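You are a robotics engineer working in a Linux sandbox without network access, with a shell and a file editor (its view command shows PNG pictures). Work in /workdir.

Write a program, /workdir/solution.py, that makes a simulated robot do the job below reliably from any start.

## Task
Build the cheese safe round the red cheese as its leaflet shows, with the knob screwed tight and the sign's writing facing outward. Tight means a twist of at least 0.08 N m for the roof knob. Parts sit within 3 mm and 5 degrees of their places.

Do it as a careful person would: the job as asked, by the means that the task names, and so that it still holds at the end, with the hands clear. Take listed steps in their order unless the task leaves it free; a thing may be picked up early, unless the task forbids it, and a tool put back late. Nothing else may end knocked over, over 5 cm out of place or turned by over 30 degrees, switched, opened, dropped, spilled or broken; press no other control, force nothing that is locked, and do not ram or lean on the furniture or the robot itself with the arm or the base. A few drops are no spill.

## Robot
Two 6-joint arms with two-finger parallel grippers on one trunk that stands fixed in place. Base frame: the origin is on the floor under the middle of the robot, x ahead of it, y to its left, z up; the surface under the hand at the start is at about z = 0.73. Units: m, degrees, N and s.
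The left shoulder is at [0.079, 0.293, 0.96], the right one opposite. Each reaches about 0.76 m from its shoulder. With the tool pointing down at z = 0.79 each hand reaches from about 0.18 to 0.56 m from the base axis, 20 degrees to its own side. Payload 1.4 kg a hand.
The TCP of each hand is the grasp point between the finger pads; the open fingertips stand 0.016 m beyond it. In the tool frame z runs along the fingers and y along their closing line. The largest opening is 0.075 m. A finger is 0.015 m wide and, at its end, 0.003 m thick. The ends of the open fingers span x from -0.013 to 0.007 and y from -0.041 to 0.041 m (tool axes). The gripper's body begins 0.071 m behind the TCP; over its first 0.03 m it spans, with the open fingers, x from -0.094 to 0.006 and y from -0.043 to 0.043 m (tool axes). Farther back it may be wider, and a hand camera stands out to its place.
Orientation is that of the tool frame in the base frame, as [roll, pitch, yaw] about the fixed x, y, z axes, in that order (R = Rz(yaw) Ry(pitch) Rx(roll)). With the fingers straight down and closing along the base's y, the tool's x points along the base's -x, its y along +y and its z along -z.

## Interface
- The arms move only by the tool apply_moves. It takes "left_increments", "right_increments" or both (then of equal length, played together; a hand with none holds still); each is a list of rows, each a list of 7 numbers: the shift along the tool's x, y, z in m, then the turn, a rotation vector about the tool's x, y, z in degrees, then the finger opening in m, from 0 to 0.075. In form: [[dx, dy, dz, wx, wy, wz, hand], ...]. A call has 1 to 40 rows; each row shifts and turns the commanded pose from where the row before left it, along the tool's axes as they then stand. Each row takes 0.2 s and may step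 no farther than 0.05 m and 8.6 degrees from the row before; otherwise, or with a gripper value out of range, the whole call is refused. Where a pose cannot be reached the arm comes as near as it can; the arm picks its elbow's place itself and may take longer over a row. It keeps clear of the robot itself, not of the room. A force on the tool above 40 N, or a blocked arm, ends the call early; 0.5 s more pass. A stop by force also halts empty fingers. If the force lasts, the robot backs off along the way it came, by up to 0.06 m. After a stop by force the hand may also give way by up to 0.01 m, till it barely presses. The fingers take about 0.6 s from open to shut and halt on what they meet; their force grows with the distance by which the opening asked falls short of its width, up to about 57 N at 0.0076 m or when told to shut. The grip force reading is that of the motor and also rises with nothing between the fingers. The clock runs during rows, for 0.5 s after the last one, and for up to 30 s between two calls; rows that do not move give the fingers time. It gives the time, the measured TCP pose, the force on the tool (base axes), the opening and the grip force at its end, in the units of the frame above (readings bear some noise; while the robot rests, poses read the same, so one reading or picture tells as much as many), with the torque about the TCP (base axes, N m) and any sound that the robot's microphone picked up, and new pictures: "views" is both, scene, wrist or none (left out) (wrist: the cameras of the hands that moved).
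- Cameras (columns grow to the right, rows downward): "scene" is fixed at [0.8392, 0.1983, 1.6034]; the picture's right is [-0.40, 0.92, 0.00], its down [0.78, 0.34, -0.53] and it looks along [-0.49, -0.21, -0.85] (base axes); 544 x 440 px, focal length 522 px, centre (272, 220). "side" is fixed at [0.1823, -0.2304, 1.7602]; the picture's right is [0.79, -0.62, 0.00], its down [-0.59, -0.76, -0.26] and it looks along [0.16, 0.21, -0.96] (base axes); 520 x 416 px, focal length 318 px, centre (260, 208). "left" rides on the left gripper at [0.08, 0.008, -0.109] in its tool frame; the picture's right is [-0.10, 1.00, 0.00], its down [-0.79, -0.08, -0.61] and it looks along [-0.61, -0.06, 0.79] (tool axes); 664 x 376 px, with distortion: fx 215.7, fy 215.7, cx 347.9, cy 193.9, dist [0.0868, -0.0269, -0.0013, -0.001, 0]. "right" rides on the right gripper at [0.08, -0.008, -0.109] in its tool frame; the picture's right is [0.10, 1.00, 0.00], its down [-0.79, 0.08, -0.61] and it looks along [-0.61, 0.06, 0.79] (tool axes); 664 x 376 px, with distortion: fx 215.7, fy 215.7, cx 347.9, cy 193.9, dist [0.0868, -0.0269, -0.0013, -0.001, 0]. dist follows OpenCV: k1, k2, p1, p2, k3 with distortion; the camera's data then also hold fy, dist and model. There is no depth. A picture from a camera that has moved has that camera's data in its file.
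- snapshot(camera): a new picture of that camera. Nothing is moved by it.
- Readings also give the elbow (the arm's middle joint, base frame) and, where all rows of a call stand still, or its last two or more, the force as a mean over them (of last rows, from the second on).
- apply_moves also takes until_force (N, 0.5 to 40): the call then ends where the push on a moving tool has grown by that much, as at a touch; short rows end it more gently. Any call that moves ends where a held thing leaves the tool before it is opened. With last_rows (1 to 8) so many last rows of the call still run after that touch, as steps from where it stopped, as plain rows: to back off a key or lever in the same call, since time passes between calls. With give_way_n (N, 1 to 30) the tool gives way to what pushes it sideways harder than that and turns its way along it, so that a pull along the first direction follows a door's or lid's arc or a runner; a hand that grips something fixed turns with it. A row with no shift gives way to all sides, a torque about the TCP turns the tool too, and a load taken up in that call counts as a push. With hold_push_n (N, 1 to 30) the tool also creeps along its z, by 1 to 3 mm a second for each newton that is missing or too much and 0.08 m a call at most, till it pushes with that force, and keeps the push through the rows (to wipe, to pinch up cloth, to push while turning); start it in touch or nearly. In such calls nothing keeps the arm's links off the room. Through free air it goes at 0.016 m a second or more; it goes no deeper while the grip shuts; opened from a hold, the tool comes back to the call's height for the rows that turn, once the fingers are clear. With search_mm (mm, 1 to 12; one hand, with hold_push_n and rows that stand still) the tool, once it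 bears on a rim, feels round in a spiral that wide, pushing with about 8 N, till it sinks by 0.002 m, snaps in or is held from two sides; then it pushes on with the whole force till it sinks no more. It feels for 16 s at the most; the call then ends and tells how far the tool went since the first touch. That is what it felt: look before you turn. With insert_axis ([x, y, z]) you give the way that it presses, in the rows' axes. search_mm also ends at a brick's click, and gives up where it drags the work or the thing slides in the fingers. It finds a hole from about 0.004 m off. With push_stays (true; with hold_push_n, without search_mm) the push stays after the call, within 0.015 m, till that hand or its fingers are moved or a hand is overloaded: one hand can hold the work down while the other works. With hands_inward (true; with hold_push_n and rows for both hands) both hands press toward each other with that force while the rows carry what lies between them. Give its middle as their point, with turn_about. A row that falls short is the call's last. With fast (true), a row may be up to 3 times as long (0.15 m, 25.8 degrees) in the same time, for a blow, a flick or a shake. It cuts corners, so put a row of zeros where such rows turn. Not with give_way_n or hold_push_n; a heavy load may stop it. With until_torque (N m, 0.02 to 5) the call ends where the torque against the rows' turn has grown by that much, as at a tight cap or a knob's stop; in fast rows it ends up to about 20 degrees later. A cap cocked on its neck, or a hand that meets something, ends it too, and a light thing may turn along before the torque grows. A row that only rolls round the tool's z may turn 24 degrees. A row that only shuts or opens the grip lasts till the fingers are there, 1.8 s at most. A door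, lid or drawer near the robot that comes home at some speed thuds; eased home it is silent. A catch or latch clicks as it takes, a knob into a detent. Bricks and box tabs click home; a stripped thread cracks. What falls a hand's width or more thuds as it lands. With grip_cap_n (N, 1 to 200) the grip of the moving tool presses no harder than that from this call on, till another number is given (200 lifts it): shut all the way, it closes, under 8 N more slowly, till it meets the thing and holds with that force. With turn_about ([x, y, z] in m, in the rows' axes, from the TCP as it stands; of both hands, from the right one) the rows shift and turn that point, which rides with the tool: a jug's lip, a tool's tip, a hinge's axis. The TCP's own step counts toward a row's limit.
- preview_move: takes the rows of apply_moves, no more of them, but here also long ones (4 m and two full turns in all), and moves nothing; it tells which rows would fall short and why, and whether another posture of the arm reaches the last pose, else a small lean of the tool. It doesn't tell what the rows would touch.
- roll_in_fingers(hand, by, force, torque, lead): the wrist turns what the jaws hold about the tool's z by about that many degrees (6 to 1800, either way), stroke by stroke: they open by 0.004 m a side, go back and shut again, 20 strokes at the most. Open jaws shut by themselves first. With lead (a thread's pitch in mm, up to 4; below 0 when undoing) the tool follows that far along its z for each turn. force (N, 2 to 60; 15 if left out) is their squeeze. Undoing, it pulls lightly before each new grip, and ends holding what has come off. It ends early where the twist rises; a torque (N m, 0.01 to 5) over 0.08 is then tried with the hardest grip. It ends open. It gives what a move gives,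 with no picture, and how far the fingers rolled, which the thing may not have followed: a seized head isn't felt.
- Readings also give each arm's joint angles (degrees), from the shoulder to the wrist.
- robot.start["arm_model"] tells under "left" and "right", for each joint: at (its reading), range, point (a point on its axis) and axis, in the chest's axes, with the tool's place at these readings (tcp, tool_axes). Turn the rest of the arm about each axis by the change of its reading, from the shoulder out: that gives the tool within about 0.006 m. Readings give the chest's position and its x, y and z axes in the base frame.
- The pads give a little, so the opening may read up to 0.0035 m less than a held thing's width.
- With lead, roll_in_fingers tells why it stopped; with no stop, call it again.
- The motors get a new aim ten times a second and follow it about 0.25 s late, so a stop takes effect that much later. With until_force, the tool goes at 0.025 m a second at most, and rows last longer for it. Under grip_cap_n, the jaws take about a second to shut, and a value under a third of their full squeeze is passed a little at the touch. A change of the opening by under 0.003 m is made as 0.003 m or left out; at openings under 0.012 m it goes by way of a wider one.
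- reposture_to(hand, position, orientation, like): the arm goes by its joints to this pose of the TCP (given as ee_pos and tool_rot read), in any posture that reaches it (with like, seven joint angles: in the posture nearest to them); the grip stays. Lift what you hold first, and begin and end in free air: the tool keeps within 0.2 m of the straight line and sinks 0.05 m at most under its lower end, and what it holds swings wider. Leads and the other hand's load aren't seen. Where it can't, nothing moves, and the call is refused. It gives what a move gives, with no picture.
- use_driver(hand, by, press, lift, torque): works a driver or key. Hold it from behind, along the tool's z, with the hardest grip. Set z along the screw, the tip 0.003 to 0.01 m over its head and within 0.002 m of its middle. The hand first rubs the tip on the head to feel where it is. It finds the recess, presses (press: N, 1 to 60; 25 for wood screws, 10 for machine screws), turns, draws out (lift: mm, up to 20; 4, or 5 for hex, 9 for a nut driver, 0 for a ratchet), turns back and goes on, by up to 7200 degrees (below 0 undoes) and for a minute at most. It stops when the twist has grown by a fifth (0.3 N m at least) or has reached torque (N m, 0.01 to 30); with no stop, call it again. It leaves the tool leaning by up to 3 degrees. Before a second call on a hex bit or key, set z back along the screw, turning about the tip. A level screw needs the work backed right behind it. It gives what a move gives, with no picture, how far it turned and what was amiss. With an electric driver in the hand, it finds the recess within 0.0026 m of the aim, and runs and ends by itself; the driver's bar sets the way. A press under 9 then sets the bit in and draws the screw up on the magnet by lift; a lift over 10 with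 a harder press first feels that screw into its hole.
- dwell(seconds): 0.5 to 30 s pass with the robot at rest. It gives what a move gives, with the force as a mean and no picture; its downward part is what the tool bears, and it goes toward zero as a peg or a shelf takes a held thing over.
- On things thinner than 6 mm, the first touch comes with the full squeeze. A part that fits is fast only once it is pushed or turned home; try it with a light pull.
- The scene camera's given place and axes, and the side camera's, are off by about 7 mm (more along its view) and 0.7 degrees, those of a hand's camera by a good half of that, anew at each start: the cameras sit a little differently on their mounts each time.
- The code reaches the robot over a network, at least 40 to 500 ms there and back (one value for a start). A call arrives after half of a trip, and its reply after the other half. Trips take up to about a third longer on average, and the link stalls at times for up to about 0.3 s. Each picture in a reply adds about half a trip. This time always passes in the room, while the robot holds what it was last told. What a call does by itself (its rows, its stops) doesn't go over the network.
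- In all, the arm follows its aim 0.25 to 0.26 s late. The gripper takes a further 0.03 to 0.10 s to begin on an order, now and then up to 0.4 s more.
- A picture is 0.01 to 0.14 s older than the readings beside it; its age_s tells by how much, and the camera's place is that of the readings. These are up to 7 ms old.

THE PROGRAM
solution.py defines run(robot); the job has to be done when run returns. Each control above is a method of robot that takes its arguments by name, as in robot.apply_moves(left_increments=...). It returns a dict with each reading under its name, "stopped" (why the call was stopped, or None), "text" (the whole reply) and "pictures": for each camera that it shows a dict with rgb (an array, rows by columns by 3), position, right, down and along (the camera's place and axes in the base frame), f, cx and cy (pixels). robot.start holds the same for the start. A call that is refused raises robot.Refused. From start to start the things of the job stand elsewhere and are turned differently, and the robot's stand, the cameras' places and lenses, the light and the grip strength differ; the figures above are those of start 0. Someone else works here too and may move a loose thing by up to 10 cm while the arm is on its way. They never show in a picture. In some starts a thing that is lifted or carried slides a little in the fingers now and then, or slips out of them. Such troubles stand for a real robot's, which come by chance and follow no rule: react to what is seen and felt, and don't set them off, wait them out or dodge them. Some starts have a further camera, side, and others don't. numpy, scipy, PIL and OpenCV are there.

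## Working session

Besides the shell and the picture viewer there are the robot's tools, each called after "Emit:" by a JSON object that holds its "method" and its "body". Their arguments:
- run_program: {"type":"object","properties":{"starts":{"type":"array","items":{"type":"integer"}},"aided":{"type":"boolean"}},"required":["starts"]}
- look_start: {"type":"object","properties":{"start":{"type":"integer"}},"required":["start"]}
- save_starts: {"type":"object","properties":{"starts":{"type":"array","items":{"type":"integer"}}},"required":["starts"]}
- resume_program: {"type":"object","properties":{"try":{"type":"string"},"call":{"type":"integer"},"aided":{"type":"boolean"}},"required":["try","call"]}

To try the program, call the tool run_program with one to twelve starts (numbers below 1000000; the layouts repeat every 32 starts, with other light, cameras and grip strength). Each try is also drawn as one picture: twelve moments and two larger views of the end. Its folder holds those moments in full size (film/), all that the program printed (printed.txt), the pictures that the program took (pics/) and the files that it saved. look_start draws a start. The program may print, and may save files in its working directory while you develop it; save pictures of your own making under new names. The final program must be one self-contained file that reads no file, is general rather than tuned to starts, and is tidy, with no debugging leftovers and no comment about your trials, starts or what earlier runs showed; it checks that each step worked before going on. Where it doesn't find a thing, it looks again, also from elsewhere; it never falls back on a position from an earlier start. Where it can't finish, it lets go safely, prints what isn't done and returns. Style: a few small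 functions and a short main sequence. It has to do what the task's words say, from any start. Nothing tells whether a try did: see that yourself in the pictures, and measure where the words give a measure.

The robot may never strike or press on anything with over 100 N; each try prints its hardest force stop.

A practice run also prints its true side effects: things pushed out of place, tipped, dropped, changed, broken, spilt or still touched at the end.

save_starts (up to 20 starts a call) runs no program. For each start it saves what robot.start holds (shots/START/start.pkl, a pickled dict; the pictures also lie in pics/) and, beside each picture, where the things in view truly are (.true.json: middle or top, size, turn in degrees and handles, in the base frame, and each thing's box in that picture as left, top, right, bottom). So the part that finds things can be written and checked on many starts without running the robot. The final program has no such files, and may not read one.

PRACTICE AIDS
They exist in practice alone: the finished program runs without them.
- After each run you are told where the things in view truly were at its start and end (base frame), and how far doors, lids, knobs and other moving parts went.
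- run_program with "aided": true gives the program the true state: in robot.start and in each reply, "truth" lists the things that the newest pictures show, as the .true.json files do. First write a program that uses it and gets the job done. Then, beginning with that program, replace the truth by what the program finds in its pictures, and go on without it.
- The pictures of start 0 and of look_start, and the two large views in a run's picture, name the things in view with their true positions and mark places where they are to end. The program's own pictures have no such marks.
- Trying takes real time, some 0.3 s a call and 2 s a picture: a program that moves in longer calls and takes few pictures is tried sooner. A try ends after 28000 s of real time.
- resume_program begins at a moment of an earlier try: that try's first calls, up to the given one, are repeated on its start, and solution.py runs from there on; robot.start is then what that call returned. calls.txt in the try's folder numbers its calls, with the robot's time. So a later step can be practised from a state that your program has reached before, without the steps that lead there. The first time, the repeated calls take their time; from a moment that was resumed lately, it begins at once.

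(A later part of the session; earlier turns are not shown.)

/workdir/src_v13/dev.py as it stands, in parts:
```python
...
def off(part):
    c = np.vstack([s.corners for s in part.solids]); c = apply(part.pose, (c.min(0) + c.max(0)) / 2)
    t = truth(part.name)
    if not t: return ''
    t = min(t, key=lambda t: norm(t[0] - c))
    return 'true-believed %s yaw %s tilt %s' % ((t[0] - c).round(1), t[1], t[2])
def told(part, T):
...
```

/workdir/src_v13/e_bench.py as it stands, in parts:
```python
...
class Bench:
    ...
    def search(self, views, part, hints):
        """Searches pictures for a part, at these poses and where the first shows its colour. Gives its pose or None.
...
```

```bash
cd /workdir && awk -F'[][]' '$2>=263 && $2<=376' runs/047_start1031/dev.log | grep -E "grip |hover|follow|sink|rim|tried|picture|fit" | sed 's/true-believed/tb/; s/  */ /g' | cut -c1-170
```

```text
[263] picture 63 right
[263] fit 63 look m 0.78 n 757 [-0.12 -0.13 -0.08 -0.02 0.02 0.02]
[263] fit 63 watch m 0.75 n 494 [ 0.42 0.77 -0.12 -0.02 -0.1 0.1 ]
[263] fit 62 refit:post m 0.71 n 247 [-0.13 0.22 0.22 -0.04 0.04 -0.11]
[263] grip screen left [ 0. 0. 88.] lean 50 head -90 -90 merit 32
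[266] picture 64 left
[266] fit 64 look m 0.86 n 889 [-0.06 0.42 -0.23 -0.03 0.1 -0.05]
[266] fit 64 refit:screen m 0.84 n 175 [-0.13 -0.45 -0.14 -0.15 0.17 0.39]
[266] hover screen [-0.01 -0.35 -0.14 -0.15 0.17 0.39] tb [0.1 0.5 0.1] yaw -90.0 tilt 0
[269] picture 65 left
[269] fit 65 look m 0.75 n 710 [ 0.22 0.94 0.57 -0. -0.14 -0.11]
[272] picture 66 left
[272] fit 66 look m 0.76 n 768 [ 0.02 -0.29 0.67 -0.11 -0.11 0.03]
[274] picture 67 left
[274] fit 67 look m 0.85 n 787 [-0.7 0.23 -0.67 -0.01 0.18 -0.03]
[274] follow 67 screen m 0.84 [ 0.17 -3.64 -0.94 1.68 -0.17 0.55] tb [0.6 5.9 1.2] yaw -90.0 tilt 1 0.78/186 0.78/173 0.67/137 0.61/130 0.84/189 0.79/165
[278] picture 68 left
[278] fit 68 look m 0.87 n 250 [-0.46 -0.01 1.24 -0.04 -0.06 0.06]
[278] fit 68 refit:base m 0.87 n 240 [-0.08 -0.16 -0. 0. -0. 0.01]
[279] picture 69 right
[279] fit 69 look m 0.78 n 900 [ 1.17 -0.15 0.3 -0.04 0.13 0.04]
[279] fit 69 watch m 0.73 n 744 [ 0.35 0.74 0.06 0.03 -0.12 0.04]
[279] follow 68 screen m 0.76 [-0.79 -2.27 1.14 -0.99 0.13 -0.5 ] tb [0.8 7.5 0.5] yaw -90.0 tilt 1 0.76/276 0.83/264 0.77/204 0.69/239 0.87/237 0.77/213
[284] sink [ 0.81 -1.88 0.59 -0.41 -0.62 0.02] level -8 tb [0.6 7.9 0.4] yaw -90.0 tilt 1
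[284] rim -0.6
[288] sink [ 3.25 -2.85 -0.1 -0.61 -0.89 -0.09] level -10 tb [0.4 7.7 1.1] yaw -90.0 tilt 2
[288] tried 94.9 tb [0.4 7.7 1.1] yaw -90.0 tilt 2
[291] sink [ 3.65 -1.52 8.19 -0.56 -1.59 0.04] level -5 tb [1.3 8.6 0.8] yaw -90.0 tilt 2
[291] tried 103.2 tb [1.3 8.6 0.8] yaw -90.0 tilt 2
[295] sink [ 3.18 -2.8 0.42 -0.61 -0.88 -0.02] level -10 tb [1.3 9.2 0.6] yaw -90.0 tilt 2
[295] tried 95.4 tb [1.3 9.2 0.6] yaw -90.0 tilt 2
[298] sink [ 1.35 -2.16 8.26 -0.69 -1.41 -0.2 ] level -5 tb [1.5 8.4 0.8] yaw -90.0 tilt 2
[298] tried 103.3 tb [1.5 8.4 0.8] yaw -90.0 tilt 2
[302] sink [ 3.23 -2.87 0.09 -0.73 -0.77 -0.17] level -10 tb [0.4 8. 0.9] yaw -90.0 tilt 1
[302] tried 95.1 tb [0.4 8. 0.9] yaw -90.0 tilt 1
[305] picture 70 left
[305] fit 70 look m 0.86 n 268 [-0.2 -0.1 0.68 -0.08 -0. 0.06]
[305] fit 70 refit:base m 0.86 n 267 [-0.1 -0.1 -0. 0. -0. 0.05]
[306] picture 71 right
[306] fit 71 look m 0.77 n 907 [ 0.19 0.06 -0.09 0.05 -0.06 0.04]
[306] fit 71 watch m 0.74 n 733 [ 0.4 0.64 0.03 -0.01 -0.08 -0.01]
[306] follow 70 screen m 0.78 [ 0.01 -1.07 1. -0.33 -0.3 0.08] tb [ 0.7 8.8 -0.3] yaw -90.0 tilt 0 0.78/281 0.79/281 0.77/246 0.70/245 0.88/237 0.74/223
[311] sink [ 0.4 -2.39 1.02 -0.4 -0.29 0.06] level -8 tb [ 1.8 10.4 -1. ] yaw -90.0 tilt 0
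[311] rim -1.0
[315] sink [ 6.66 -3.27 -0.02 -0.82 -1.36 -0.03] level -10 tb [1.4 9.3 1. ] yaw -90.0 tilt 2
[315] tried 95.0 tb [1.4 9.3 1. ] yaw -90.0 tilt 2
[318] sink [ 2.84 -1.18 7.29 -0.62 -1.62 0.07] level -5 tb [1.2 9.4 0.7] yaw -90.0 tilt 2
[318] tried 102.3 tb [1.2 9.4 0.7] yaw -90.0 tilt 2
[322] sink [ 1.2 -2.63 -0.81 -0.48 -0.61 0.11] level -10 tb [1.6 9.2 0.8] yaw -90.0 tilt 1
[322] tried 94.2 tb [1.6 9.2 0.8] yaw -90.0 tilt 1
[325] sink [ 3.25 -1.05 7.57 -0.62 -1.61 -0.03] level -5 tb [1.1 8.8 1.4] yaw -90.0 tilt 2
[325] tried 102.6 tb [1.1 8.8 1.4] yaw -90.0 tilt 2
[328] sink [ 3.8 -0.66 7.33 -0.43 -1.47 0.1 ] level -5 tb [1.4 8.4 0.7] yaw -90.0 tilt 2
[328] tried 102.3 tb [1.4 8.4 0.7] yaw -90.0 tilt 2
[331] picture 72 left
[331] fit 72 look m 0.86 n 273 [-0.11 0.31 0.23 -0.05 0.06 0.09]
[331] fit 72 refit:base m 0.87 n 272 [-0.03 -0.07 -0. 0. -0. 0.01]
[332] picture 73 right
[332] fit 73 look m 0.76 n 908 [ 0.02 0.01 -0.12 -0.03 -0.03 0.01]
[332] fit 73 watch m 0.72 n 736 [ 0.41 0.91 0.07 0.04 -0.05 -0.02]
[332] follow 72 screen m 0.79 [-0.19 -0.53 1.15 -0.08 0.11 -0.01] tb [1. 9.7 0.1] yaw -90.0 tilt 0 0.79/279 0.79/279 0.77/244 0.72/244 0.87/232 0.80/281
[337] sink [ 0.45 -2.83 0.44 -0.47 -0.36 0.14] level -8 tb [ 1.8 10.9 -0.4] yaw -90.0 tilt 0
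[337] rim -0.4
[341] sink [ 3.76 -2.88 0.52 -0.88 -1.42 0.05] level -10 tb [1.9 9.7 0.5] yaw -90.0 tilt 2
[341] tried 95.5 tb [1.9 9.7 0.5] yaw -90.0 tilt 2
[344] sink [ 3.55 -1.37 7.75 -0.6 -1.56 0.13] level -5 tb [1.6 9.8 0.3] yaw -90.0 tilt 2
[344] tried 102.7 tb [1.6 9.8 0.3] yaw -90.0 tilt 2
[347] sink [ 2.66 -1.64 7.55 -0.58 -1.47 0.03] level -5 tb [ 1.8 10.5 0.5] yaw -90.0 tilt 2
[347] tried 102.6 tb [ 1.8 10.5 0.5] yaw -90.0 tilt 2
[350] sink [ 3.81 -1.33 7.91 -0.67 -1.87 -0. ] level -5 tb [ 1.8 10.1 0.1] yaw -90.0 tilt 2
[350] tried 102.9 tb [ 1.8 10.1 0.1] yaw -90.0 tilt 2
[353] sink [ 2.31 -1.47 7.55 -0.52 -1.42 -0.03] level -5 tb [ 2.2 11.1 0.5] yaw -90.0 tilt 2
[353] tried 102.6 tb [ 2.2 11.1 0.5] yaw -90.0 tilt 2
[356] picture 74 left
[356] fit 74 look m 0.87 n 288 [ 0.02 0.08 0.37 -0.16 -0.09 0.09]
[356] fit 74 refit:base m 0.88 n 300 [ 0.01 -0.07 -0. 0. -0. -0.05]
[357] picture 75 right
[357] fit 75 look m 0.76 n 913 [-0.05 -0.13 -0.13 -0.03 0.01 0.03]
[357] fit 75 watch m 0.73 n 734 [ 0.46 0.79 0.21 0.05 -0.12 0. ]
[357] follow 74 screen m 0.80 [ 1.51 9.59 -1.35 6.6 -1.2 -0.26] tb [0.9 5.4 2.1] yaw -90.0 tilt 1 0.77/269 0.75/253 0.77/247 0.74/247 0.80/286 0.80/286
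[362] sink [ 1.26 -2.75 4.47 -0.98 -0.93 -0.06] level -8 tb [0.5 6.5 1.5] yaw -90.0 tilt 7
[362] rim -4.5
[371] sink [ 0.99 -1.38 -96.22 -0.31 -0.18 0.22] level -111 tb [1.2 6.7 6.2] yaw -90.0 tilt 6
[371] tried -1.2 tb [1.2 6.7 6.2] yaw -90.0 tilt 6
[376] picture 76 left
[376] fit 76 look m 0.84 n 451 [ 0.39 0.24 0.43 -0.06 -0.22 -0.05]
[376] fit 76 refit:base m 0.84 n 512 [-0.04 0.06 0. -0. 0. -0.08]
```

```bash
cd /workdir && cat pv.py | head -50; python3 pv.py 047_start1031 66 67 68 69 74 75
```

```text
# viewer: pv.py rundir n1 n2 ... [-c cols] [-s scale] [-r crop] [-n (no marks)]
import sys,pickle,argparse,os,glob,cv2,numpy as np
p=argparse.ArgumentParser();p.add_argument('run');p.add_argument('n',nargs='+');p.add_argument('-c',type=int,default=2);p.add_argument('-s',type=float,default=1);p.add_argument('-r');p.add_argument('-x',action='store_true');p.add_argument('-o',default='/workdir/v/a.png')
a=p.parse_args()
run=a.run if os.path.isdir(a.run) else sorted(glob.glob('/workdir/runs/'+a.run+'*'))[0]
ns=[]
for s in a.n:
    if '-' in s: x,y=map(int,s.split('-')); ns+=list(range(x,y+1))
    else: ns.append(int(s))
ims=[]
for n in ns:
    im=cv2.imread(f'{run}/p{n:03d}.png')
    if im is None: continue
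    x0=y0=0
    if a.r: x0,y0,x1,y1=map(int,a.r.split(',')); im=im[y0:y1,x0:x1]
    im=cv2.resize(im,None,fx=a.s,fy=a.s,interpolation=cv2.INTER_CUBIC)
    f=f'{run}/m{n:03d}.pkl'
    if os.path.exists(f) and not a.x:
        last={}
        for who,px,w in pickle.load(open(f,'rb')): last[who]=(px,w)
        for who,(px,w) in last.items():
            for (u,v),k in zip(px,w):
                c=((0,255,0) if who.startswith('look') else (255,255,0)) if k>.15 else (255,0,255)
                u=int(round((u-x0+.5)*a.s-.5)); v=int(round((v-y0+.5)*a.s-.5))
                if 0<=u<im.shape[1] and 0<=v<im.shape[0]:
                    if a.s>=2: cv2.rectangle(im,(u,v),(u+1,v+1),c,-1)
                    else: im[v,u]=c
    cv2.putText(im,str(n),(3,14),0,.5,(0,255,255),1)
    ims.append(im)
while len(ims)%a.c: ims.append(0*ims[0])
cv2.imwrite(a.o,np.vstack([np.hstack(ims[k:k+a.c]) for k in range(0,len(ims),a.c)]))
```

View /workdir/v/a.png

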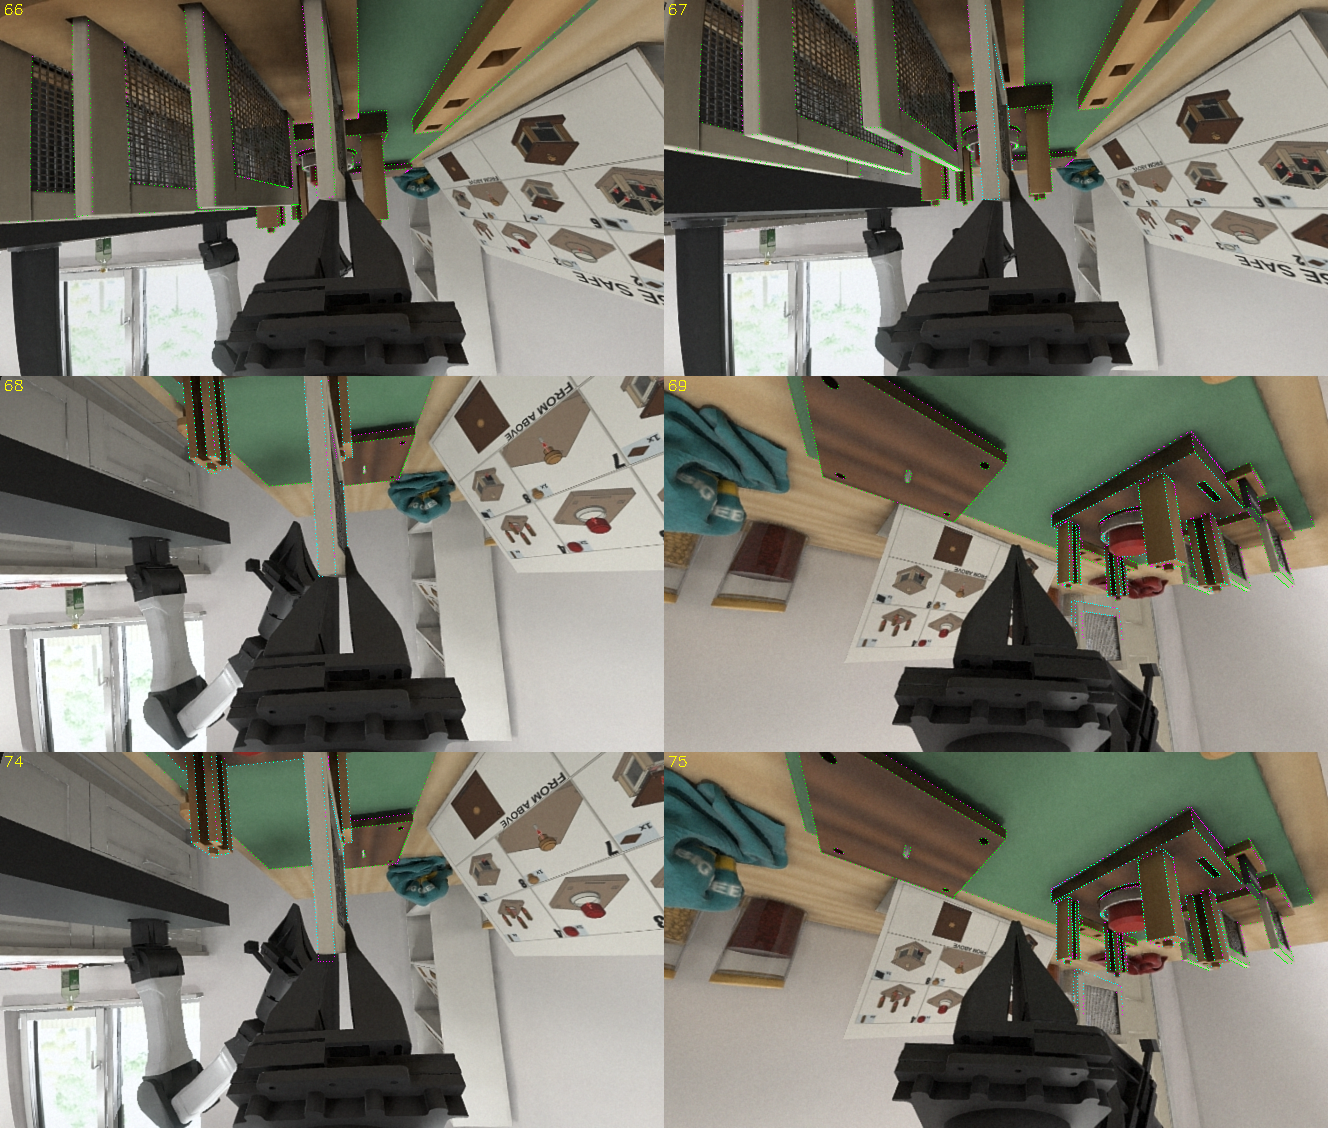

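```bash
cd /workdir && cat > t60.py <<'E'
import re,glob,sys,numpy as np
np.set_printoptions(precision=1,suppress=True,linewidth=200)
name=sys.argv[1]
for d in sorted(sum([glob.glob('runs/%s_start*'%r) for r in sys.argv[2:]],[])):
    step=None; rec=[]
    def flush():
        if step and step.startswith(name) and rec:
            tries=[r for r in rec if r[0]=='t']; fol=[r for r in rec if r[0]=='f']
            if len(tries)>1 or any(np.abs(f[2][:2]).max()>2.5 for f in fol if f[2] is not None):
                print(d[5:],step,'tries',len(tries),' | '.join('%s tb%s k%d'%(f[1],f[2],f[3]) for f in fol[:3]))
            tot.append(len(tries))
    tot=globals().setdefault('tot',[])
    for l in open(d+'/dev.log'):
        t=l.split('] ',1)[-1].strip()
        if t.startswith('====='): flush(); step=t[6:].split(' call')[0]; rec=[]
        elif t.startswith('tried'): rec.append(('t',))
        elif t.startswith('follow'):
            a=[np.array(x.split(),float) for x in re.findall(r'\[([^\]]*)\]',t)]
            ms=re.findall(r'(\d\.\d\d)/(\d+)',t); m=t.split(' m ')[1][:4]
            k=[i for i,x in enumerate(ms) if x[0]==m]
            rec.append(('f',a[0][[0,1,2,3,4]],a[1] if len(a)>1 else None,k[0] if k else -1))
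print(np.bincount(tot))
E
python3 t60.py screen 041 047 | sed 's/  */ /g; s/\[ /[/g'
```

```text
041_start160 screen 1 tries 3 [-0.6 -0.5 -0.1 0.2 0.3] tb[0.8 1. 0.6] k0 | [-0.3 -0.5 0.3 -0.3 -0.3] tb[-0.2 2. -0.5] k0
041_start160 screen 2 tries 9 [0. -1. -0.5 -0.2 0.2] tb[0. 1. 0.7] k0 | [0.4 0.5 -0.1 0.2 0.2] tb[-1.4 -0.4 -0.1] k0 | [-2.2 0.3 -0.1 0.1 0.2] tb[0.3 -0.4 0.3] k1
041_start160 screen 3 tries 9 [-0.7 -0.6 -1.1 -0.4 -0.2] tb[0. -0.1 0.7] k0 | [-0.2 0.2 0.9 0. -0. ] tb[-0.9 -0.2 0.5] k0 | [-3.7 -0.3 0. -0.3 1.5] tb[-0.1 -0.2 -0.4] k0
041_start162 screen 1 tries 16 [1.3 -0.1 0.1 0.1 -0. ] tb[-0.3 -0.2 0.5] k0 | [-0.1 0.6 -0.1 0.1 -0.1] tb[-0.5 0.4 0.2] k0 | [-0.1 0.3 0.2 0.1 0.1] tb[-1. 0.5 -0. ] k0
041_start165 screen 1 tries 3 [1.2 -0.3 -0.3 -0. -0. ] tb[0.4 0.8 0.2] k0 | [-0.3 -0.9 0.8 -0.5 0.4] tb[-0. 1.1 -0.6] k0
041_start165 screen 2 tries 1 [0.4 4. 1.9 0.8 -0.1] tb[-0.3 -3.4 -1.6] k4 | [4.4 -0.6 -1.4 -0.1 -1. ] tb[-0.4 -0.1 -0.1] k0
041_start165 screen 3 tries 2 [-0.8 0.5 0.4 0.1 -0.2] tb[-0.2 -0.5 -0.8] k0 | [0.2 -0.4 0.5 -0.3 -0. ] tb[0.5 0.1 -0.7] k0
041_start168 screen 2 tries 7 [-0.2 -0.7 -0.5 -0.3 -0. ] tb[0.1 0.4 0.7] k0 | [-0.5 0.4 0.5 -0. 0.3] tb[0.1 0. 0. ] k0 | [-0.3 -0.3 0.1 -0. 0.1] tb[0.2 -0.3 -0.2] k0
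041_start168 screen 4 tries 3 [0.2 -0. -0.1 0.1 -0. ] tb[0.3 0.5 0.8] k0 | [0.1 0.4 0.7 -0.4 -0. ] tb[1.3 1.3 -0.5] k0
041_start170 screen 4 tries 1 [1.1 8. 3.6 1.7 -0.3] tb[-1.1 -5.9 -4.1] k4 | [-1.8 -7.9 -3.5 -1.8 0.5] tb[-0.6 -0.1 0.2] k4
041_start173 screen 1 tries 2 [0.4 -0.3 0.2 0.1 0. ] tb[-0.5 0.1 -0.4] k0 | [-0.7 0.4 0.2 -0.2 0.5] tb[-0.6 -0.2 0. ] k0
041_start173 screen 3 tries 2 [1. -0.7 -0.3 -0.3 -0. ] tb[-0.5 0.2 0.6] k0 | [-1.3 0.5 1.1 0.1 0.4] tb[-0.6 -0.6 -0.7] k0
041_start176 screen 1 tries 2 [-0.6 0.1 0.6 -0.1 -0.1] tb[0.9 -0.4 -0.1] k0 | [-0.1 -0.3 0.1 -0.1 0.1] tb[-0.4 0.6 -0.3] k0
041_start184 screen 3 tries 9 [0.3 -3.5 -1.1 -0.5 0.1] tb[-0.3 3. 0.6] k5 | [-1.6 0.2 0.3 0. 0.4] tb[-1.7 -0.4 0.1] k0 | [-0.6 0.2 -0.3 0.1 0.2] tb[-1.4 0.1 0.5] k0
041_start188 screen 1 tries 8 [-0.1 0.1 0.3 0.2 -0.3] tb[-0. -0. -0.1] k0 | [-0.4 -0.7 0.4 -0.3 -0. ] tb[1.1 1.1 -0.4] k0 | [0.2 0.3 0.5 0.1 -0. ] tb[1. 0.7 -1. ] k0
041_start188 screen 4 tries 2 [0.2 -0.4 0.1 0.2 0.1] tb[0.2 0.6 -0.2] k0 | [-0. 1.4 0.9 -0.3 -0.1] tb[1. -0.7 -0.8] k0
047_start1023 screen 3 tries 1 [1.1 14.8 -2.8 6.2 -0.7] tb[0.1 -9.6 2.9] k5 | [14.5 -0.5 4.3 -0.6 -6.5] tb[-0.3 -0.4 -0. ] k4
047_start1024 screen 1 tries 1 [1. -4.6 -5.2 -0.8 -0.4] tb[0.7 4.2 1.9] k5 | [0.3 3. 1.9 0.9 -0. ] tb[-0.4 1.7 0.5] k0
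047_start1026 screen 3 tries 2 [1.1 -0.2 -0.3 0. -0.1] tb[-0.4 -0.2 0.2] k0 | [0.3 -0.1 -0.4 0. -0.3] tb[-0.3 0.1 0.5] k0
047_start1027 screen 3 tries 2 [0.2 8.8 4.2 1.6 -0.2] tb[-1. -7.3 -4.3] k4 | [8.6 -1.5 -3.7 -0.7 -1.8] tb[-0.2 -0.4 -0.1] k4
047_start1031 screen 1 tries 16 [0.2 -3.6 -0.9 1.7 -0.2] tb[0.6 5.9 1.2] k4 | [-0.8 -2.3 1.1 -1. 0.1] tb[0.8 7.5 0.5] k0 | [0. -1.1 1. -0.3 -0.3] tb[0.7 8.8 -0.3] k0
047_start1031 screen 3 tries 9 [-1.2 -0.6 -0.7 -0.2 0.4] tb[-0.3 0.1 1. ] k0 | [1.4 -0.1 0.7 -0.1 -0.4] tb[-1.4 0.3 -0. ] k0 | [-1. 0.1 0.3 0.1 0.8] tb[-2.2 0.8 -0.3] k0
047_start1050 screen 2 tries 2 [-0.3 -0.3 -0.6 0.1 0.2] tb[0.2 0.2 0.7] k0 | [2.3 0.8 -1.4 0.4 -1.5] tb[-0.3 -0.2 -0. ] k0
047_start1052 screen 3 tries 6 [-0.5 -0.3 0.2 0. 0.1] tb[-0.5 -0.4 0.2] k0 | [-2.5 -0.3 -11. -0.4 1.1] tb[-2.2 -0.8 0.4] k2 | [-3.7 0.4 -2. 0.3 2.6] tb[-0.5 -1.6 -0.9] k0
047_start1055 screen 1 tries 3 [-0.9 -0. 0.3 0.1 0.2] tb[-0.3 0.6 0.2] k0 | [-0.4 -1.8 -4.8 -1.3 -0. ] tb[0.1 -0.1 0.4] k0
047_start1055 screen 2 tries 2 [0.5 -0. 0.1 -0. 0.2] tb[-0.3 -0.3 -0.4] k0 | [0.7 0.7 -0.3 0.2 0. ] tb[-0.5 -0.3 0.8] k0
[0 74 9 4 0 0 1 1 1 4 0 0 0 0 0 0 2]
```

```bash
cd /workdir && show() { python3 - "$1" "$2" <<'P'
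import sys,re
on=False
for l in open('runs/%s/dev.log'%sys.argv[1]):
    if '=====' in l: on=sys.argv[2] in l
    if on and re.search(r'\] +(grip |follow|sink|rim|settled)',l): print(re.sub(r'(\.\d)\d',r'\1',re.sub(' +',' ',l.strip())).replace('true-believed','tb').replace('[ ','[')[:120])
P
}; show 041_start162 "screen 1"; echo; show 041_start160 "screen 2"; echo; show 041_start188 "screen 1"; echo; show 047_start1031 "screen 3"
```

```text
[228] grip screen left [0. 0. 88.] lean 50 head -90 -90 merit 31
[238] follow 68 screen m 0.8 [1.2 -0.0 0.1 0.0 -0.0 0.2] tb [-0.3 -0.2 0.5] yaw -90.0 tilt 0 0.8/105 0.8/99 0.7/88 0.7/1
[243] follow 69 screen m 0.9 [-0.1 0.5 -0.1 0.1 -0.0 -0.3] tb [-0.5 0.4 0.2] yaw -90.0 tilt 0 0.9/188 0.9/186 0.8/174 0.
[248] sink [1.5 -2.2 0.0 -0.4 -0.4 0.0] level -8 tb [-0. 0.6 -0. ] yaw -90.0 tilt 1
[248] rim -0.0
[252] sink [3.9 -3.3 -0.8 -0.8 -1.0 -0.1 ] level -10 tb [0.1 0.4 0.8] yaw -90.0 tilt 1
[256] sink [2.1 -3.7 -0.1 -0.8 -0.7 -0.1] level -10 tb [0.4 1.1 0.1] yaw -90.0 tilt 1
[260] sink [5.5 -2.3 -0.1 -0.5 -1.3 -0.1] level -10 tb [0.6 1.2 0.1] yaw -90.0 tilt 2
[264] sink [5. -2.1 0.0 -0.5 -1.6 -0.0] level -10 tb [0.3 0.9 0. ] yaw -90.0 tilt 2
[268] sink [1.1 -1.2 0.1 -0.5 -0.8 0.0] level -10 tb [-0.2 1. -0.1] yaw -90.0 tilt 1
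[272] follow 71 screen m 0.9 [-0.1 0.3 0.1 0.1 0.0 0.0] tb [-1. 0.5 -0. ] yaw -90.0 tilt 0 0.9/198 0.9/193 0.8/176 0.8/1
[277] sink [2.6 -3.3 0.0 -0.6 -0.6 0.0] level -8 tb [-0.8 0.8 0.9] yaw -90.0 tilt 1
[277] rim -0.1
[281] sink [4.2 -3.6 -0.3 -0.7 -1.1 -0.1] level -10 tb [-0.1 0.3 0.4] yaw -90.0 tilt 1
[285] sink [3.1 -5.2 -0.0 -1.2 -0.7 -0.3] level -10 tb [-0.6 -0.5 0.1] yaw -90.0 tilt 1
[289] sink [2.4 -3.9 -0.3 -1.0 -0.8 -0.3] level -10 tb [-0.1 -0.4 0.4] yaw -90.0 tilt 1
[293] sink [6.6 -3.6 0.5 -0.6 -1.6 -0.1] level -10 tb [0. 1. 0.5] yaw -90.0 tilt 2
[297] sink [1.8 -3.8 -0.4 -0.7 -0.4 0.2] level -10 tb [-0.1 2. 1.4] yaw -89.0 tilt 1
[301] follow 73 screen m 0.9 [-0.0 0.2 0.2 0.1 0. 0.0] tb [-0.2 0.1 -0.4] yaw -90.0 tilt 1 0.9/199 0.9/195 0.8/174 0.7/1
[306] sink [1.5 -2.7 0.4 -0.7 -0.2 0.1] level -8 tb [-0.1 0.2 -0.4] yaw -90.0 tilt 1
[306] rim -0.4
[310] sink [3.2 -4.8 -0.1 -1.1 -1.0 -0.3] level -10 tb [0.4 1.2 0.2] yaw -90.0 tilt 2
[314] sink [2.6 -3.0 -0.5 -0.5 -0.6 0.0] level -10 tb [0.1 1.3 0.6] yaw -90.0 tilt 1
[318] sink [2.0 -4.7 0.1 -1.0 -0.7 -0.3] level -10 tb [0.1 1. 0.9] yaw -90.0 tilt 1
[322] sink [5.8 -4.3 -0.1 -1.0 -1.2 -0.0] level -10 tb [-0.5 1.5 1.2] yaw -90.0 tilt 2
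[326] sink [1.7 -1.4 -0.7 -0.5 -0.6 -0.0] level -10 tb [-0.6 0.7 0.7] yaw -90.0 tilt 1
[330] follow 75 screen m 0.9 [-0.0 0.7 0.6 0.3 0.0 -0.0] tb [-0. 0.1 -0.5] yaw -90.0 tilt 1 0.9/193 0.9/190 0.8/176 0.7/
[335] sink [1.5 -4.0 0.2 -0.9 -0.2 -0.2] level -8 tb [-0.1 0.4 -0.2] yaw -90.0 tilt 1
[335] rim -0.2
[344] sink [1.3 -1.5 -95.7 -0.6 -0.4 0.0] level -111 tb [-0.7 1.1 0.8] yaw -90.0 tilt 0
[350] settled screen 0.914865930545649 [1.0 -0.0 -0.0 -0.0 0.2 0.1] tb [-0. -0.9 0. ] yaw -90.0 tilt 0

[275] grip screen left [0. 0. 88.] lean 30 head -90 0 merit 34
[285] follow 75 screen m 0.6 [0.0 -1.0 -0.4 -0.2 0.2 0.1] tb [0. 1. 0.7] yaw -90.0 tilt 1 0.6/184 0.5/181 0.3/175 0.3/16
[290] follow 76 screen m 0.7 [0.4 0.4 -0.0 0.2 0.2 0.0] tb [-1.4 -0.4 -0.1] yaw 0.0 tilt 0 0.7/343 0.7/341 0.6/304 0.6/3
[295] sink [1.2 -2.2 -0.0 -0.4 -0.6 -0.1] level -8 tb [-1.9 0.8 1. ] yaw 0.0 tilt 1
[295] rim 0.0
[299] sink [1.3 -1.5 0.2 -0.7 -0.7 -0.1 ] level -10 tb [-1.8 -0.1 0.8] yaw 0.0 tilt 1
[303] sink [0.9 -0.8 -0.4 -0.2 -0.4 -0.1] level -10 tb [-1.9 -0.2 1.5] yaw 0.0 tilt 1
[307] sink [4.8 -4.1 0.4 -1.1 -1.2 -0.1] level -10 tb [-3.1 -0.3 0.6] yaw 0.0 tilt 2
[311] sink [0.5 -0.2 -0.6 -0.5 -0.5 -0.0] level -10 tb [-2.5 -0.8 0.6] yaw 0.0 tilt 1
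[315] sink [1.8 -0.9 -0.4 -0.3 -0.4 -0.1] level -10 tb [-3.4 -1. 0.5] yaw 0.0 tilt 1
[319] follow 78 screen m 0.7 [-2.2 0.3 -0.0 0.1 0.2 -0.0] tb [0.3 -0.4 0.3] yaw 0.0 tilt 0 0.7/342 0.7/352 0.6/311 0.5/2
[324] sink [3.3 -3.5 0.0 -0.7 -0.9 -0.1] level -8 tb [0.3 -0.2 1. ] yaw 0.0 tilt 1
[324] rim -0.0
[328] sink [3.1 -4.8 -0.0 -0.9 -0.9 -0.1] level -10 tb [0.5 0.2 1.1] yaw 0.0 tilt 2
[332] sink [2.7 -0.7 -0.1 -0.5 -0.6 -0.0] level -10 tb [-0.6 -1.5 1.2] yaw 0.0 tilt 1
[336] sink [4.7 -4.6 -0.2 -0.9 -0.9 0.0] level -10 tb [-0.7 -0.7 1.3] yaw 0.0 tilt 2
[345] sink [-0.4 -0.3 -96.2 -0.0 -0.1 -0.0] level -111 tb [-0.4 -0.9 1.2] yaw 0.0 tilt 0
[351] settled screen 0.77412889795639 [0.6 0.3 -0.0 0.1 -0.1 -0.2] tb [-0.1 -0.4 0.1] yaw 0.0 tilt 0

[224] grip screen left [0. 0. 88.] lean 60 head -90 -90 merit 30
[235] follow 63 screen m 0.8 [-0.0 0.1 0.2 0.2 -0.3 -0.3] tb [-0. -0. -0.1] yaw -90.0 tilt 0 0.8/154 0.8/143 0.8/128 0.8
[240] follow 64 screen m 0.9 [-0.3 -0.7 0.3 -0.3 -0.0 -0.2] tb [1.1 1.1 -0.4] yaw -89.0 tilt 0 0.9/243 0.9/250 0.8/190 0
[245] sink [2.7 -4.1 0.6 -0.8 -0.9 -0.3] level -8 tb [2.1 0.6 0.4] yaw -90.0 tilt 1
[245] rim -0.7
[249] sink [5.7 -3.6 -0.2 -1.0 -1.4 -0.1] level -10 tb [1.5 0.9 1.3] yaw -89.0 tilt 2
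[253] sink [4.8 -4.1 0.6 -0.8 -1.4 -0.0] level -10 tb [2.2 1.9 0.4] yaw -89.0 tilt 2
[257] sink [4.6 -4.3 -0.1 -1.0 -1.1 -0.2 ] level -10 tb [1.2 1.3 1.1] yaw -89.0 tilt 1
[261] sink [3.5 -5.2 -0.2 -1.0 -1.1 -0.3] level -10 tb [2.3 2. 1.2] yaw -89.0 tilt 1
[265] sink [5.0 -4.9 1.0 -1.2 -1.2 -0.1] level -10 tb [1.3 0.5 1. ] yaw -89.0 tilt 2
[269] follow 66 screen m 0.9 [0.2 0.2 0.5 0.1 -0.0 0.1] tb [1. 0.7 -1. ] yaw -89.0 tilt 1 0.9/240 0.9/241 0.8/210 0.7/22
[274] sink [2.0 -5.3 0.3 -0.9 -0.7 -0.4] level -8 tb [1.7 1.5 0.7] yaw -90.0 tilt 1
[274] rim -0.3
[278] sink [5.6 -5.0 0.4 -1.1 -1.4 -0.1] level -10 tb [1.6 1.3 0.6] yaw -89.0 tilt 2
[282] sink [5.5 -5.2 0.9 -1.1 -1.1 -0.1] level -10 tb [0.3 0.6 0.1] yaw -90.0 tilt 2
[291] sink [-0.3 -1.6 -96.3 -0.3 -0.1 -0.2] level -111 tb [3. 1.8 1.4] yaw -89.0 tilt 0
[297] settled screen 0.66209844116338 [0.2 -0.0 0.4 -0.1 -0. 0.0] tb [1. -0.8 -0.4] yaw -89.0 tilt 0

[413] grip screen left [0. 0. 88.] lean 20 head -90 -0 merit 35
[422] follow 89 screen m 0.5 [-1.2 -0.5 -0.7 -0.2 0.3 0.2] tb [-0.3 0.1 1. ] yaw -90.0 tilt 0 0.5/185 0.5/179 0.3/186 0.
[427] follow 90 screen m 0.7 [1.3 -0.0 0.7 -0.1 -0.4 -0.0] tb [-1.4 0.3 -0. ] yaw 0.0 tilt 0 0.7/295 0.7/300 0.5/286 0.5
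[432] sink [5.2 -2.1 0.3 -0.4 -1.2 -0.0] level -8 tb [-0.8 2.1 -0.4] yaw 0.0 tilt 1
[432] rim -0.3
[436] sink [0.1 0.4 -0.7 -0.1 -0.3 -0.1] level -10 tb [-2.5 -0.3 0.7] yaw 0.0 tilt 0
[440] sink [-0.0 -0.6 -1.3 -0.2 -0.3 -0.1] level -10 tb [-2.5 1. 0.3] yaw 0.0 tilt 1
[444] sink [6.6 -1.9 -0.2 -0.4 -1.2 0.0] level -10 tb [-2.4 -0.6 1.3] yaw 0.0 tilt 0
[448] sink [0.3 -0.6 -1.4 -0.1 -0.3 -0.1] level -10 tb [-1.9 0.3 0.4] yaw 0.0 tilt 1
[452] sink [1.0 -0.9 -1.3 -0.2 -0.6 -0.0] level -10 tb [-1.9 0.4 1.4] yaw 0.0 tilt 0
[456] follow 92 screen m 0.7 [-1.0 0.1 0.3 0.1 0.7 -0.0] tb [-2.2 0.8 -0.3] yaw 0.0 tilt 1 0.7/295 0.7/293 0.6/291 0.6/2
[461] sink [5.0 -2.4 0.5 -0.4 -1.2 0.0] level -8 tb [-0.6 1.4 0.4] yaw 0.0 tilt 1
[461] rim -0.6
[465] sink [5.5 -2.5 -0.1 -0.6 -1.2 -0.0] level -10 tb [-1.3 0.7 1.2] yaw 0.0 tilt 1
[469] sink [-0.0 -0.5 -1.0 -0.3 -0.5 -0.2] level -10 tb [-2.5 -0.1 1.1] yaw 0.0 tilt 0
[473] sink [4.3 -3.4 -0.8 -0.5 -1.1 -0.1] level -10 tb [-1.8 0.9 1.8] yaw 0.0 tilt 1
[482] sink [0.1 0.3 -96.3 -0.0 -0.1 0.0] level -111 tb [-1.6 -0.1 1.4] yaw 0.0 tilt 0
[488] settled screen 0.895528301644865 [0.0 0.8 0.0 -0.2 0.0 -0.0] tb [0.3 0.3 -0.1] yaw 0.0 tilt 0
```

```bash
cd /workdir && show() { python3 - "$1" "$2" <<'P'
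import sys,re
on=False; row=''
for l in open('runs/%s/dev.log'%sys.argv[1]):
    if '=====' in l: on=sys.argv[2] in l
    if on and re.search(r'\] +step',l):
        v=[float(x) for x in re.search(r'step \[([^\]]*)\]',l)[1].split()]; row+=' (%.1f %.1f %.1f L%s)'%(*v[:3],l.split()[-1])
    if on and re.search(r'\] +(rim|tried)',l): print(row[:150],l.split()[1:3]); row=''
P
}; show 041_start162 "screen 1"; echo; show 041_start188 "screen 1"; echo; show 047_start1031 "screen 3"
```

```text
 (-0.2 0.1 11.9 L12) (-0.8 0.6 6.1 L7) (1.2 -0.1 2.8 L2) (1.3 -0.8 -0.3 L-3) (1.5 -2.2 0.1 L-8) ['rim', '-0.0']
 (0.3 -0.1 6.5 L5) (-0.3 -0.3 -0.1 L0) (2.7 -2.3 -0.4 L-5) (3.9 -3.3 -0.8 L-10) ['tried', '94.2']
 (0.2 0.3 5.2 L5) (0.4 -0.3 0.7 L0) (0.9 -2.3 -0.0 L-5) (2.1 -3.8 -0.1 L-10) ['tried', '94.9']
 (0.3 1.2 4.0 L5) (1.1 0.2 0.3 L0) (3.4 -2.0 0.2 L-5) (5.5 -2.3 -0.1 L-10) ['tried', '94.9']
 (0.9 1.1 2.9 L5) (2.2 -0.6 0.5 L0) (5.1 -1.7 0.1 L-5) (5.0 -2.1 0.0 L-10) ['tried', '95.0']
 (1.5 0.7 5.2 L5) (0.3 0.5 0.1 L0) (0.9 -0.9 0.2 L-5) (1.1 -1.3 0.1 L-10) ['tried', '95.1']
 (-0.2 1.3 9.3 L12) (0.2 -0.3 4.2 L7) (0.9 -0.8 1.4 L2) (1.4 -1.9 0.1 L-3) (2.6 -3.4 0.1 L-8) ['rim', '-0.1']
 (-0.2 0.7 2.9 L5) (3.2 -1.2 0.4 L0) (3.2 -2.5 -0.1 L-5) (4.3 -3.6 -0.4 L-10) ['tried', '94.6']
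 (-0.9 0.1 3.7 L5) (-0.0 -1.6 0.3 L0) (1.6 -1.8 0.1 L-5) (3.1 -5.2 -0.1 L-10) ['tried', '94.9']
 (0.1 0.4 5.5 L5) (0.9 0.3 0.7 L0) (2.3 -1.1 0.5 L-5) (2.4 -4.0 -0.3 L-10) ['tried', '94.7']
 (-1.2 1.0 3.3 L5) (0.2 0.1 0.8 L0) (4.7 -2.0 0.5 L-5) (6.6 -3.6 0.6 L-10) ['tried', '95.5']
 (-0.4 0.5 4.1 L5) (1.7 -0.5 0.6 L0) (1.7 -1.5 0.1 L-5) (1.8 -3.9 -0.4 L-10) ['tried', '94.6']
 (0.2 -0.3 10.4 L12) (-0.8 -0.5 4.2 L7) (0.3 0.1 0.7 L2) (0.8 -2.9 0.1 L-3) (1.5 -2.7 0.4 L-8) ['rim', '-0.4']
 (-0.8 -0.1 3.1 L5) (1.1 -1.0 0.4 L0) (1.0 -3.1 0.0 L-5) (3.2 -4.8 -0.1 L-10) ['tried', '94.9']
 (0.2 0.3 3.5 L5) (0.7 0.3 -0.3 L0) (1.2 -0.5 -0.1 L-5) (2.6 -3.0 -0.6 L-10) ['tried', '94.5']
 (-0.3 0.8 4.4 L5) (1.2 -0.4 0.7 L0) (1.4 -3.0 0.5 L-5) (2.0 -4.8 0.1 L-10) ['tried', '95.1']
 (-1.2 -0.8 3.7 L5) (2.0 -0.6 0.6 L0) (3.7 -2.3 0.4 L-5) (5.8 -4.4 -0.1 L-10) ['tried', '94.9']
 (0.2 0.5 3.8 L5) (1.6 -0.5 -0.4 L0) (2.0 -1.4 -0.6 L-5) (1.7 -1.4 -0.7 L-10) ['tried', '94.3']
 (-0.2 0.3 11.6 L12) (-0.7 0.3 5.3 L7) (0.5 -0.1 0.8 L2) (2.0 -3.4 0.5 L-3) (1.6 -4.0 0.2 L-8) ['rim', '-0.2']
 (1.7 -0.4 6.6 L5) (-0.5 0.5 -1.3 L0) (-0.2 0.7 -7.8 L-5) (-0.3 0.5 -13.1 L-12) (0.0 -0.2 -21.5 L-21) (0.6 -0.4 -34.3 L-35) (1.2 0.9 -50.6 L-55) (0.7  ['tried', '-0.8']

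 (-0.7 0.1 13.9 L12) (-0.7 -1.2 11.3 L7) (-0.4 0.8 3.9 L2) (0.8 -0.3 1.4 L-3) (2.8 -4.1 0.7 L-8) ['rim', '-0.7']
 (-0.4 0.5 3.7 L5) (0.8 -1.2 2.7 L0) (3.1 -1.8 0.5 L-5) (5.7 -3.6 -0.2 L-10) ['tried', '94.8']
 (-0.0 0.8 4.5 L5) (-0.0 0.2 -0.4 L0) (1.9 -2.1 -0.1 L-5) (4.9 -4.2 0.6 L-10) ['tried', '95.6']
 (-1.4 -0.3 5.6 L5) (0.2 -0.3 3.1 L0) (1.7 -2.3 -0.4 L-5) (4.6 -4.4 -0.1 L-10) ['tried', '94.9']
 (-2.1 1.2 0.4 L5) (0.2 -0.1 0.4 L0) (3.2 -4.0 0.2 L-5) (3.6 -5.2 -0.2 L-10) ['tried', '94.8']
 (-0.2 0.8 2.5 L5) (0.5 -1.8 0.3 L0) (3.4 -3.9 0.6 L-5) (5.0 -4.9 1.1 L-10) ['tried', '96.1']
 (0.8 -0.2 13.9 L12) (-1.3 0.9 6.2 L7) (0.1 -0.6 4.7 L2) (0.7 -1.8 0.8 L-3) (2.1 -5.4 0.3 L-8) ['rim', '-0.3']
 (-0.2 0.0 5.1 L5) (-0.0 -0.6 1.1 L0) (2.9 -2.3 0.1 L-5) (5.7 -5.0 0.5 L-10) ['tried', '95.5']
 (-0.9 0.2 3.5 L5) (0.0 -0.4 1.6 L0) (2.9 -1.9 0.3 L-5) (5.5 -5.2 1.0 L-10) ['tried', '96.0']
 (0.1 -0.4 4.1 L5) (-0.6 0.0 -2.9 L0) (-0.5 0.5 -7.8 L-5) (0.2 0.2 -10.9 L-12) (-0.0 0.7 -19.8 L-20) (0.8 -1.3 -27.6 L-33) (0.8 -1.2 -44.4 L-50) (0.3  ['tried', '-1.4']

 (-0.7 0.8 10.1 L12) (0.9 -0.6 7.5 L7) (-0.1 0.1 1.1 L2) (3.3 -0.2 0.6 L-3) (5.2 -2.2 0.3 L-8) ['rim', '-0.3']
 (-1.0 0.5 5.2 L5) (0.5 -0.0 1.6 L0) (-0.3 -0.2 -1.4 L-5) (0.1 0.5 -0.8 L-10) ['tried', '94.2']
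 (1.0 -1.2 5.6 L5) (-0.7 0.0 -1.1 L0) (-0.7 -0.3 -0.9 L-5) (-0.0 -0.7 -1.3 L-10) ['tried', '93.7']
 (-0.6 -0.2 4.5 L5) (0.8 -0.2 0.2 L0) (4.3 -1.9 0.1 L-5) (6.7 -2.0 -0.3 L-10) ['tried', '94.7']
 (0.0 0.7 4.7 L5) (-0.8 0.2 0.2 L0) (0.4 -0.2 -1.9 L-5) (0.4 -0.7 -1.5 L-10) ['tried', '93.5']
 (0.8 -0.9 5.6 L5) (-0.9 -0.4 -1.0 L0) (1.0 -0.7 -1.3 L-5) (1.0 -0.9 -1.4 L-10) ['tried', '93.6']
 (0.8 0.3 10.8 L12) (-0.1 0.4 4.7 L7) (0.0 -0.5 0.6 L2) (4.8 -2.3 -0.0 L-3) (5.0 -2.4 0.6 L-8) ['rim', '-0.6']
 (-0.3 -0.3 4.7 L5) (0.9 -0.8 0.8 L0) (3.6 -2.2 -1.1 L-5) (5.6 -2.6 -0.2 L-10) ['tried', '94.8']
 (-0.0 -0.5 3.9 L5) (-0.4 -0.6 -1.0 L0) (-0.2 -0.8 -1.0 L-5) (-0.0 -0.5 -1.1 L-10) ['tried', '93.9']
 (-0.7 -0.1 3.1 L5) (0.9 -0.2 -0.3 L0) (4.4 -1.9 -0.5 L-5) (4.4 -3.5 -0.8 L-10) ['tried', '94.2']
 (-0.5 -0.4 3.8 L5) (-0.0 0.3 -1.9 L0) (0.2 -0.2 -6.5 L-5) (-0.1 0.3 -12.5 L-11) (0.1 -0.3 -20.2 L-20) (1.6 0.5 -31.2 L-34) (1.2 -0.1 -48.4 L-52) (0.0 ['tried', '-1.4']
```

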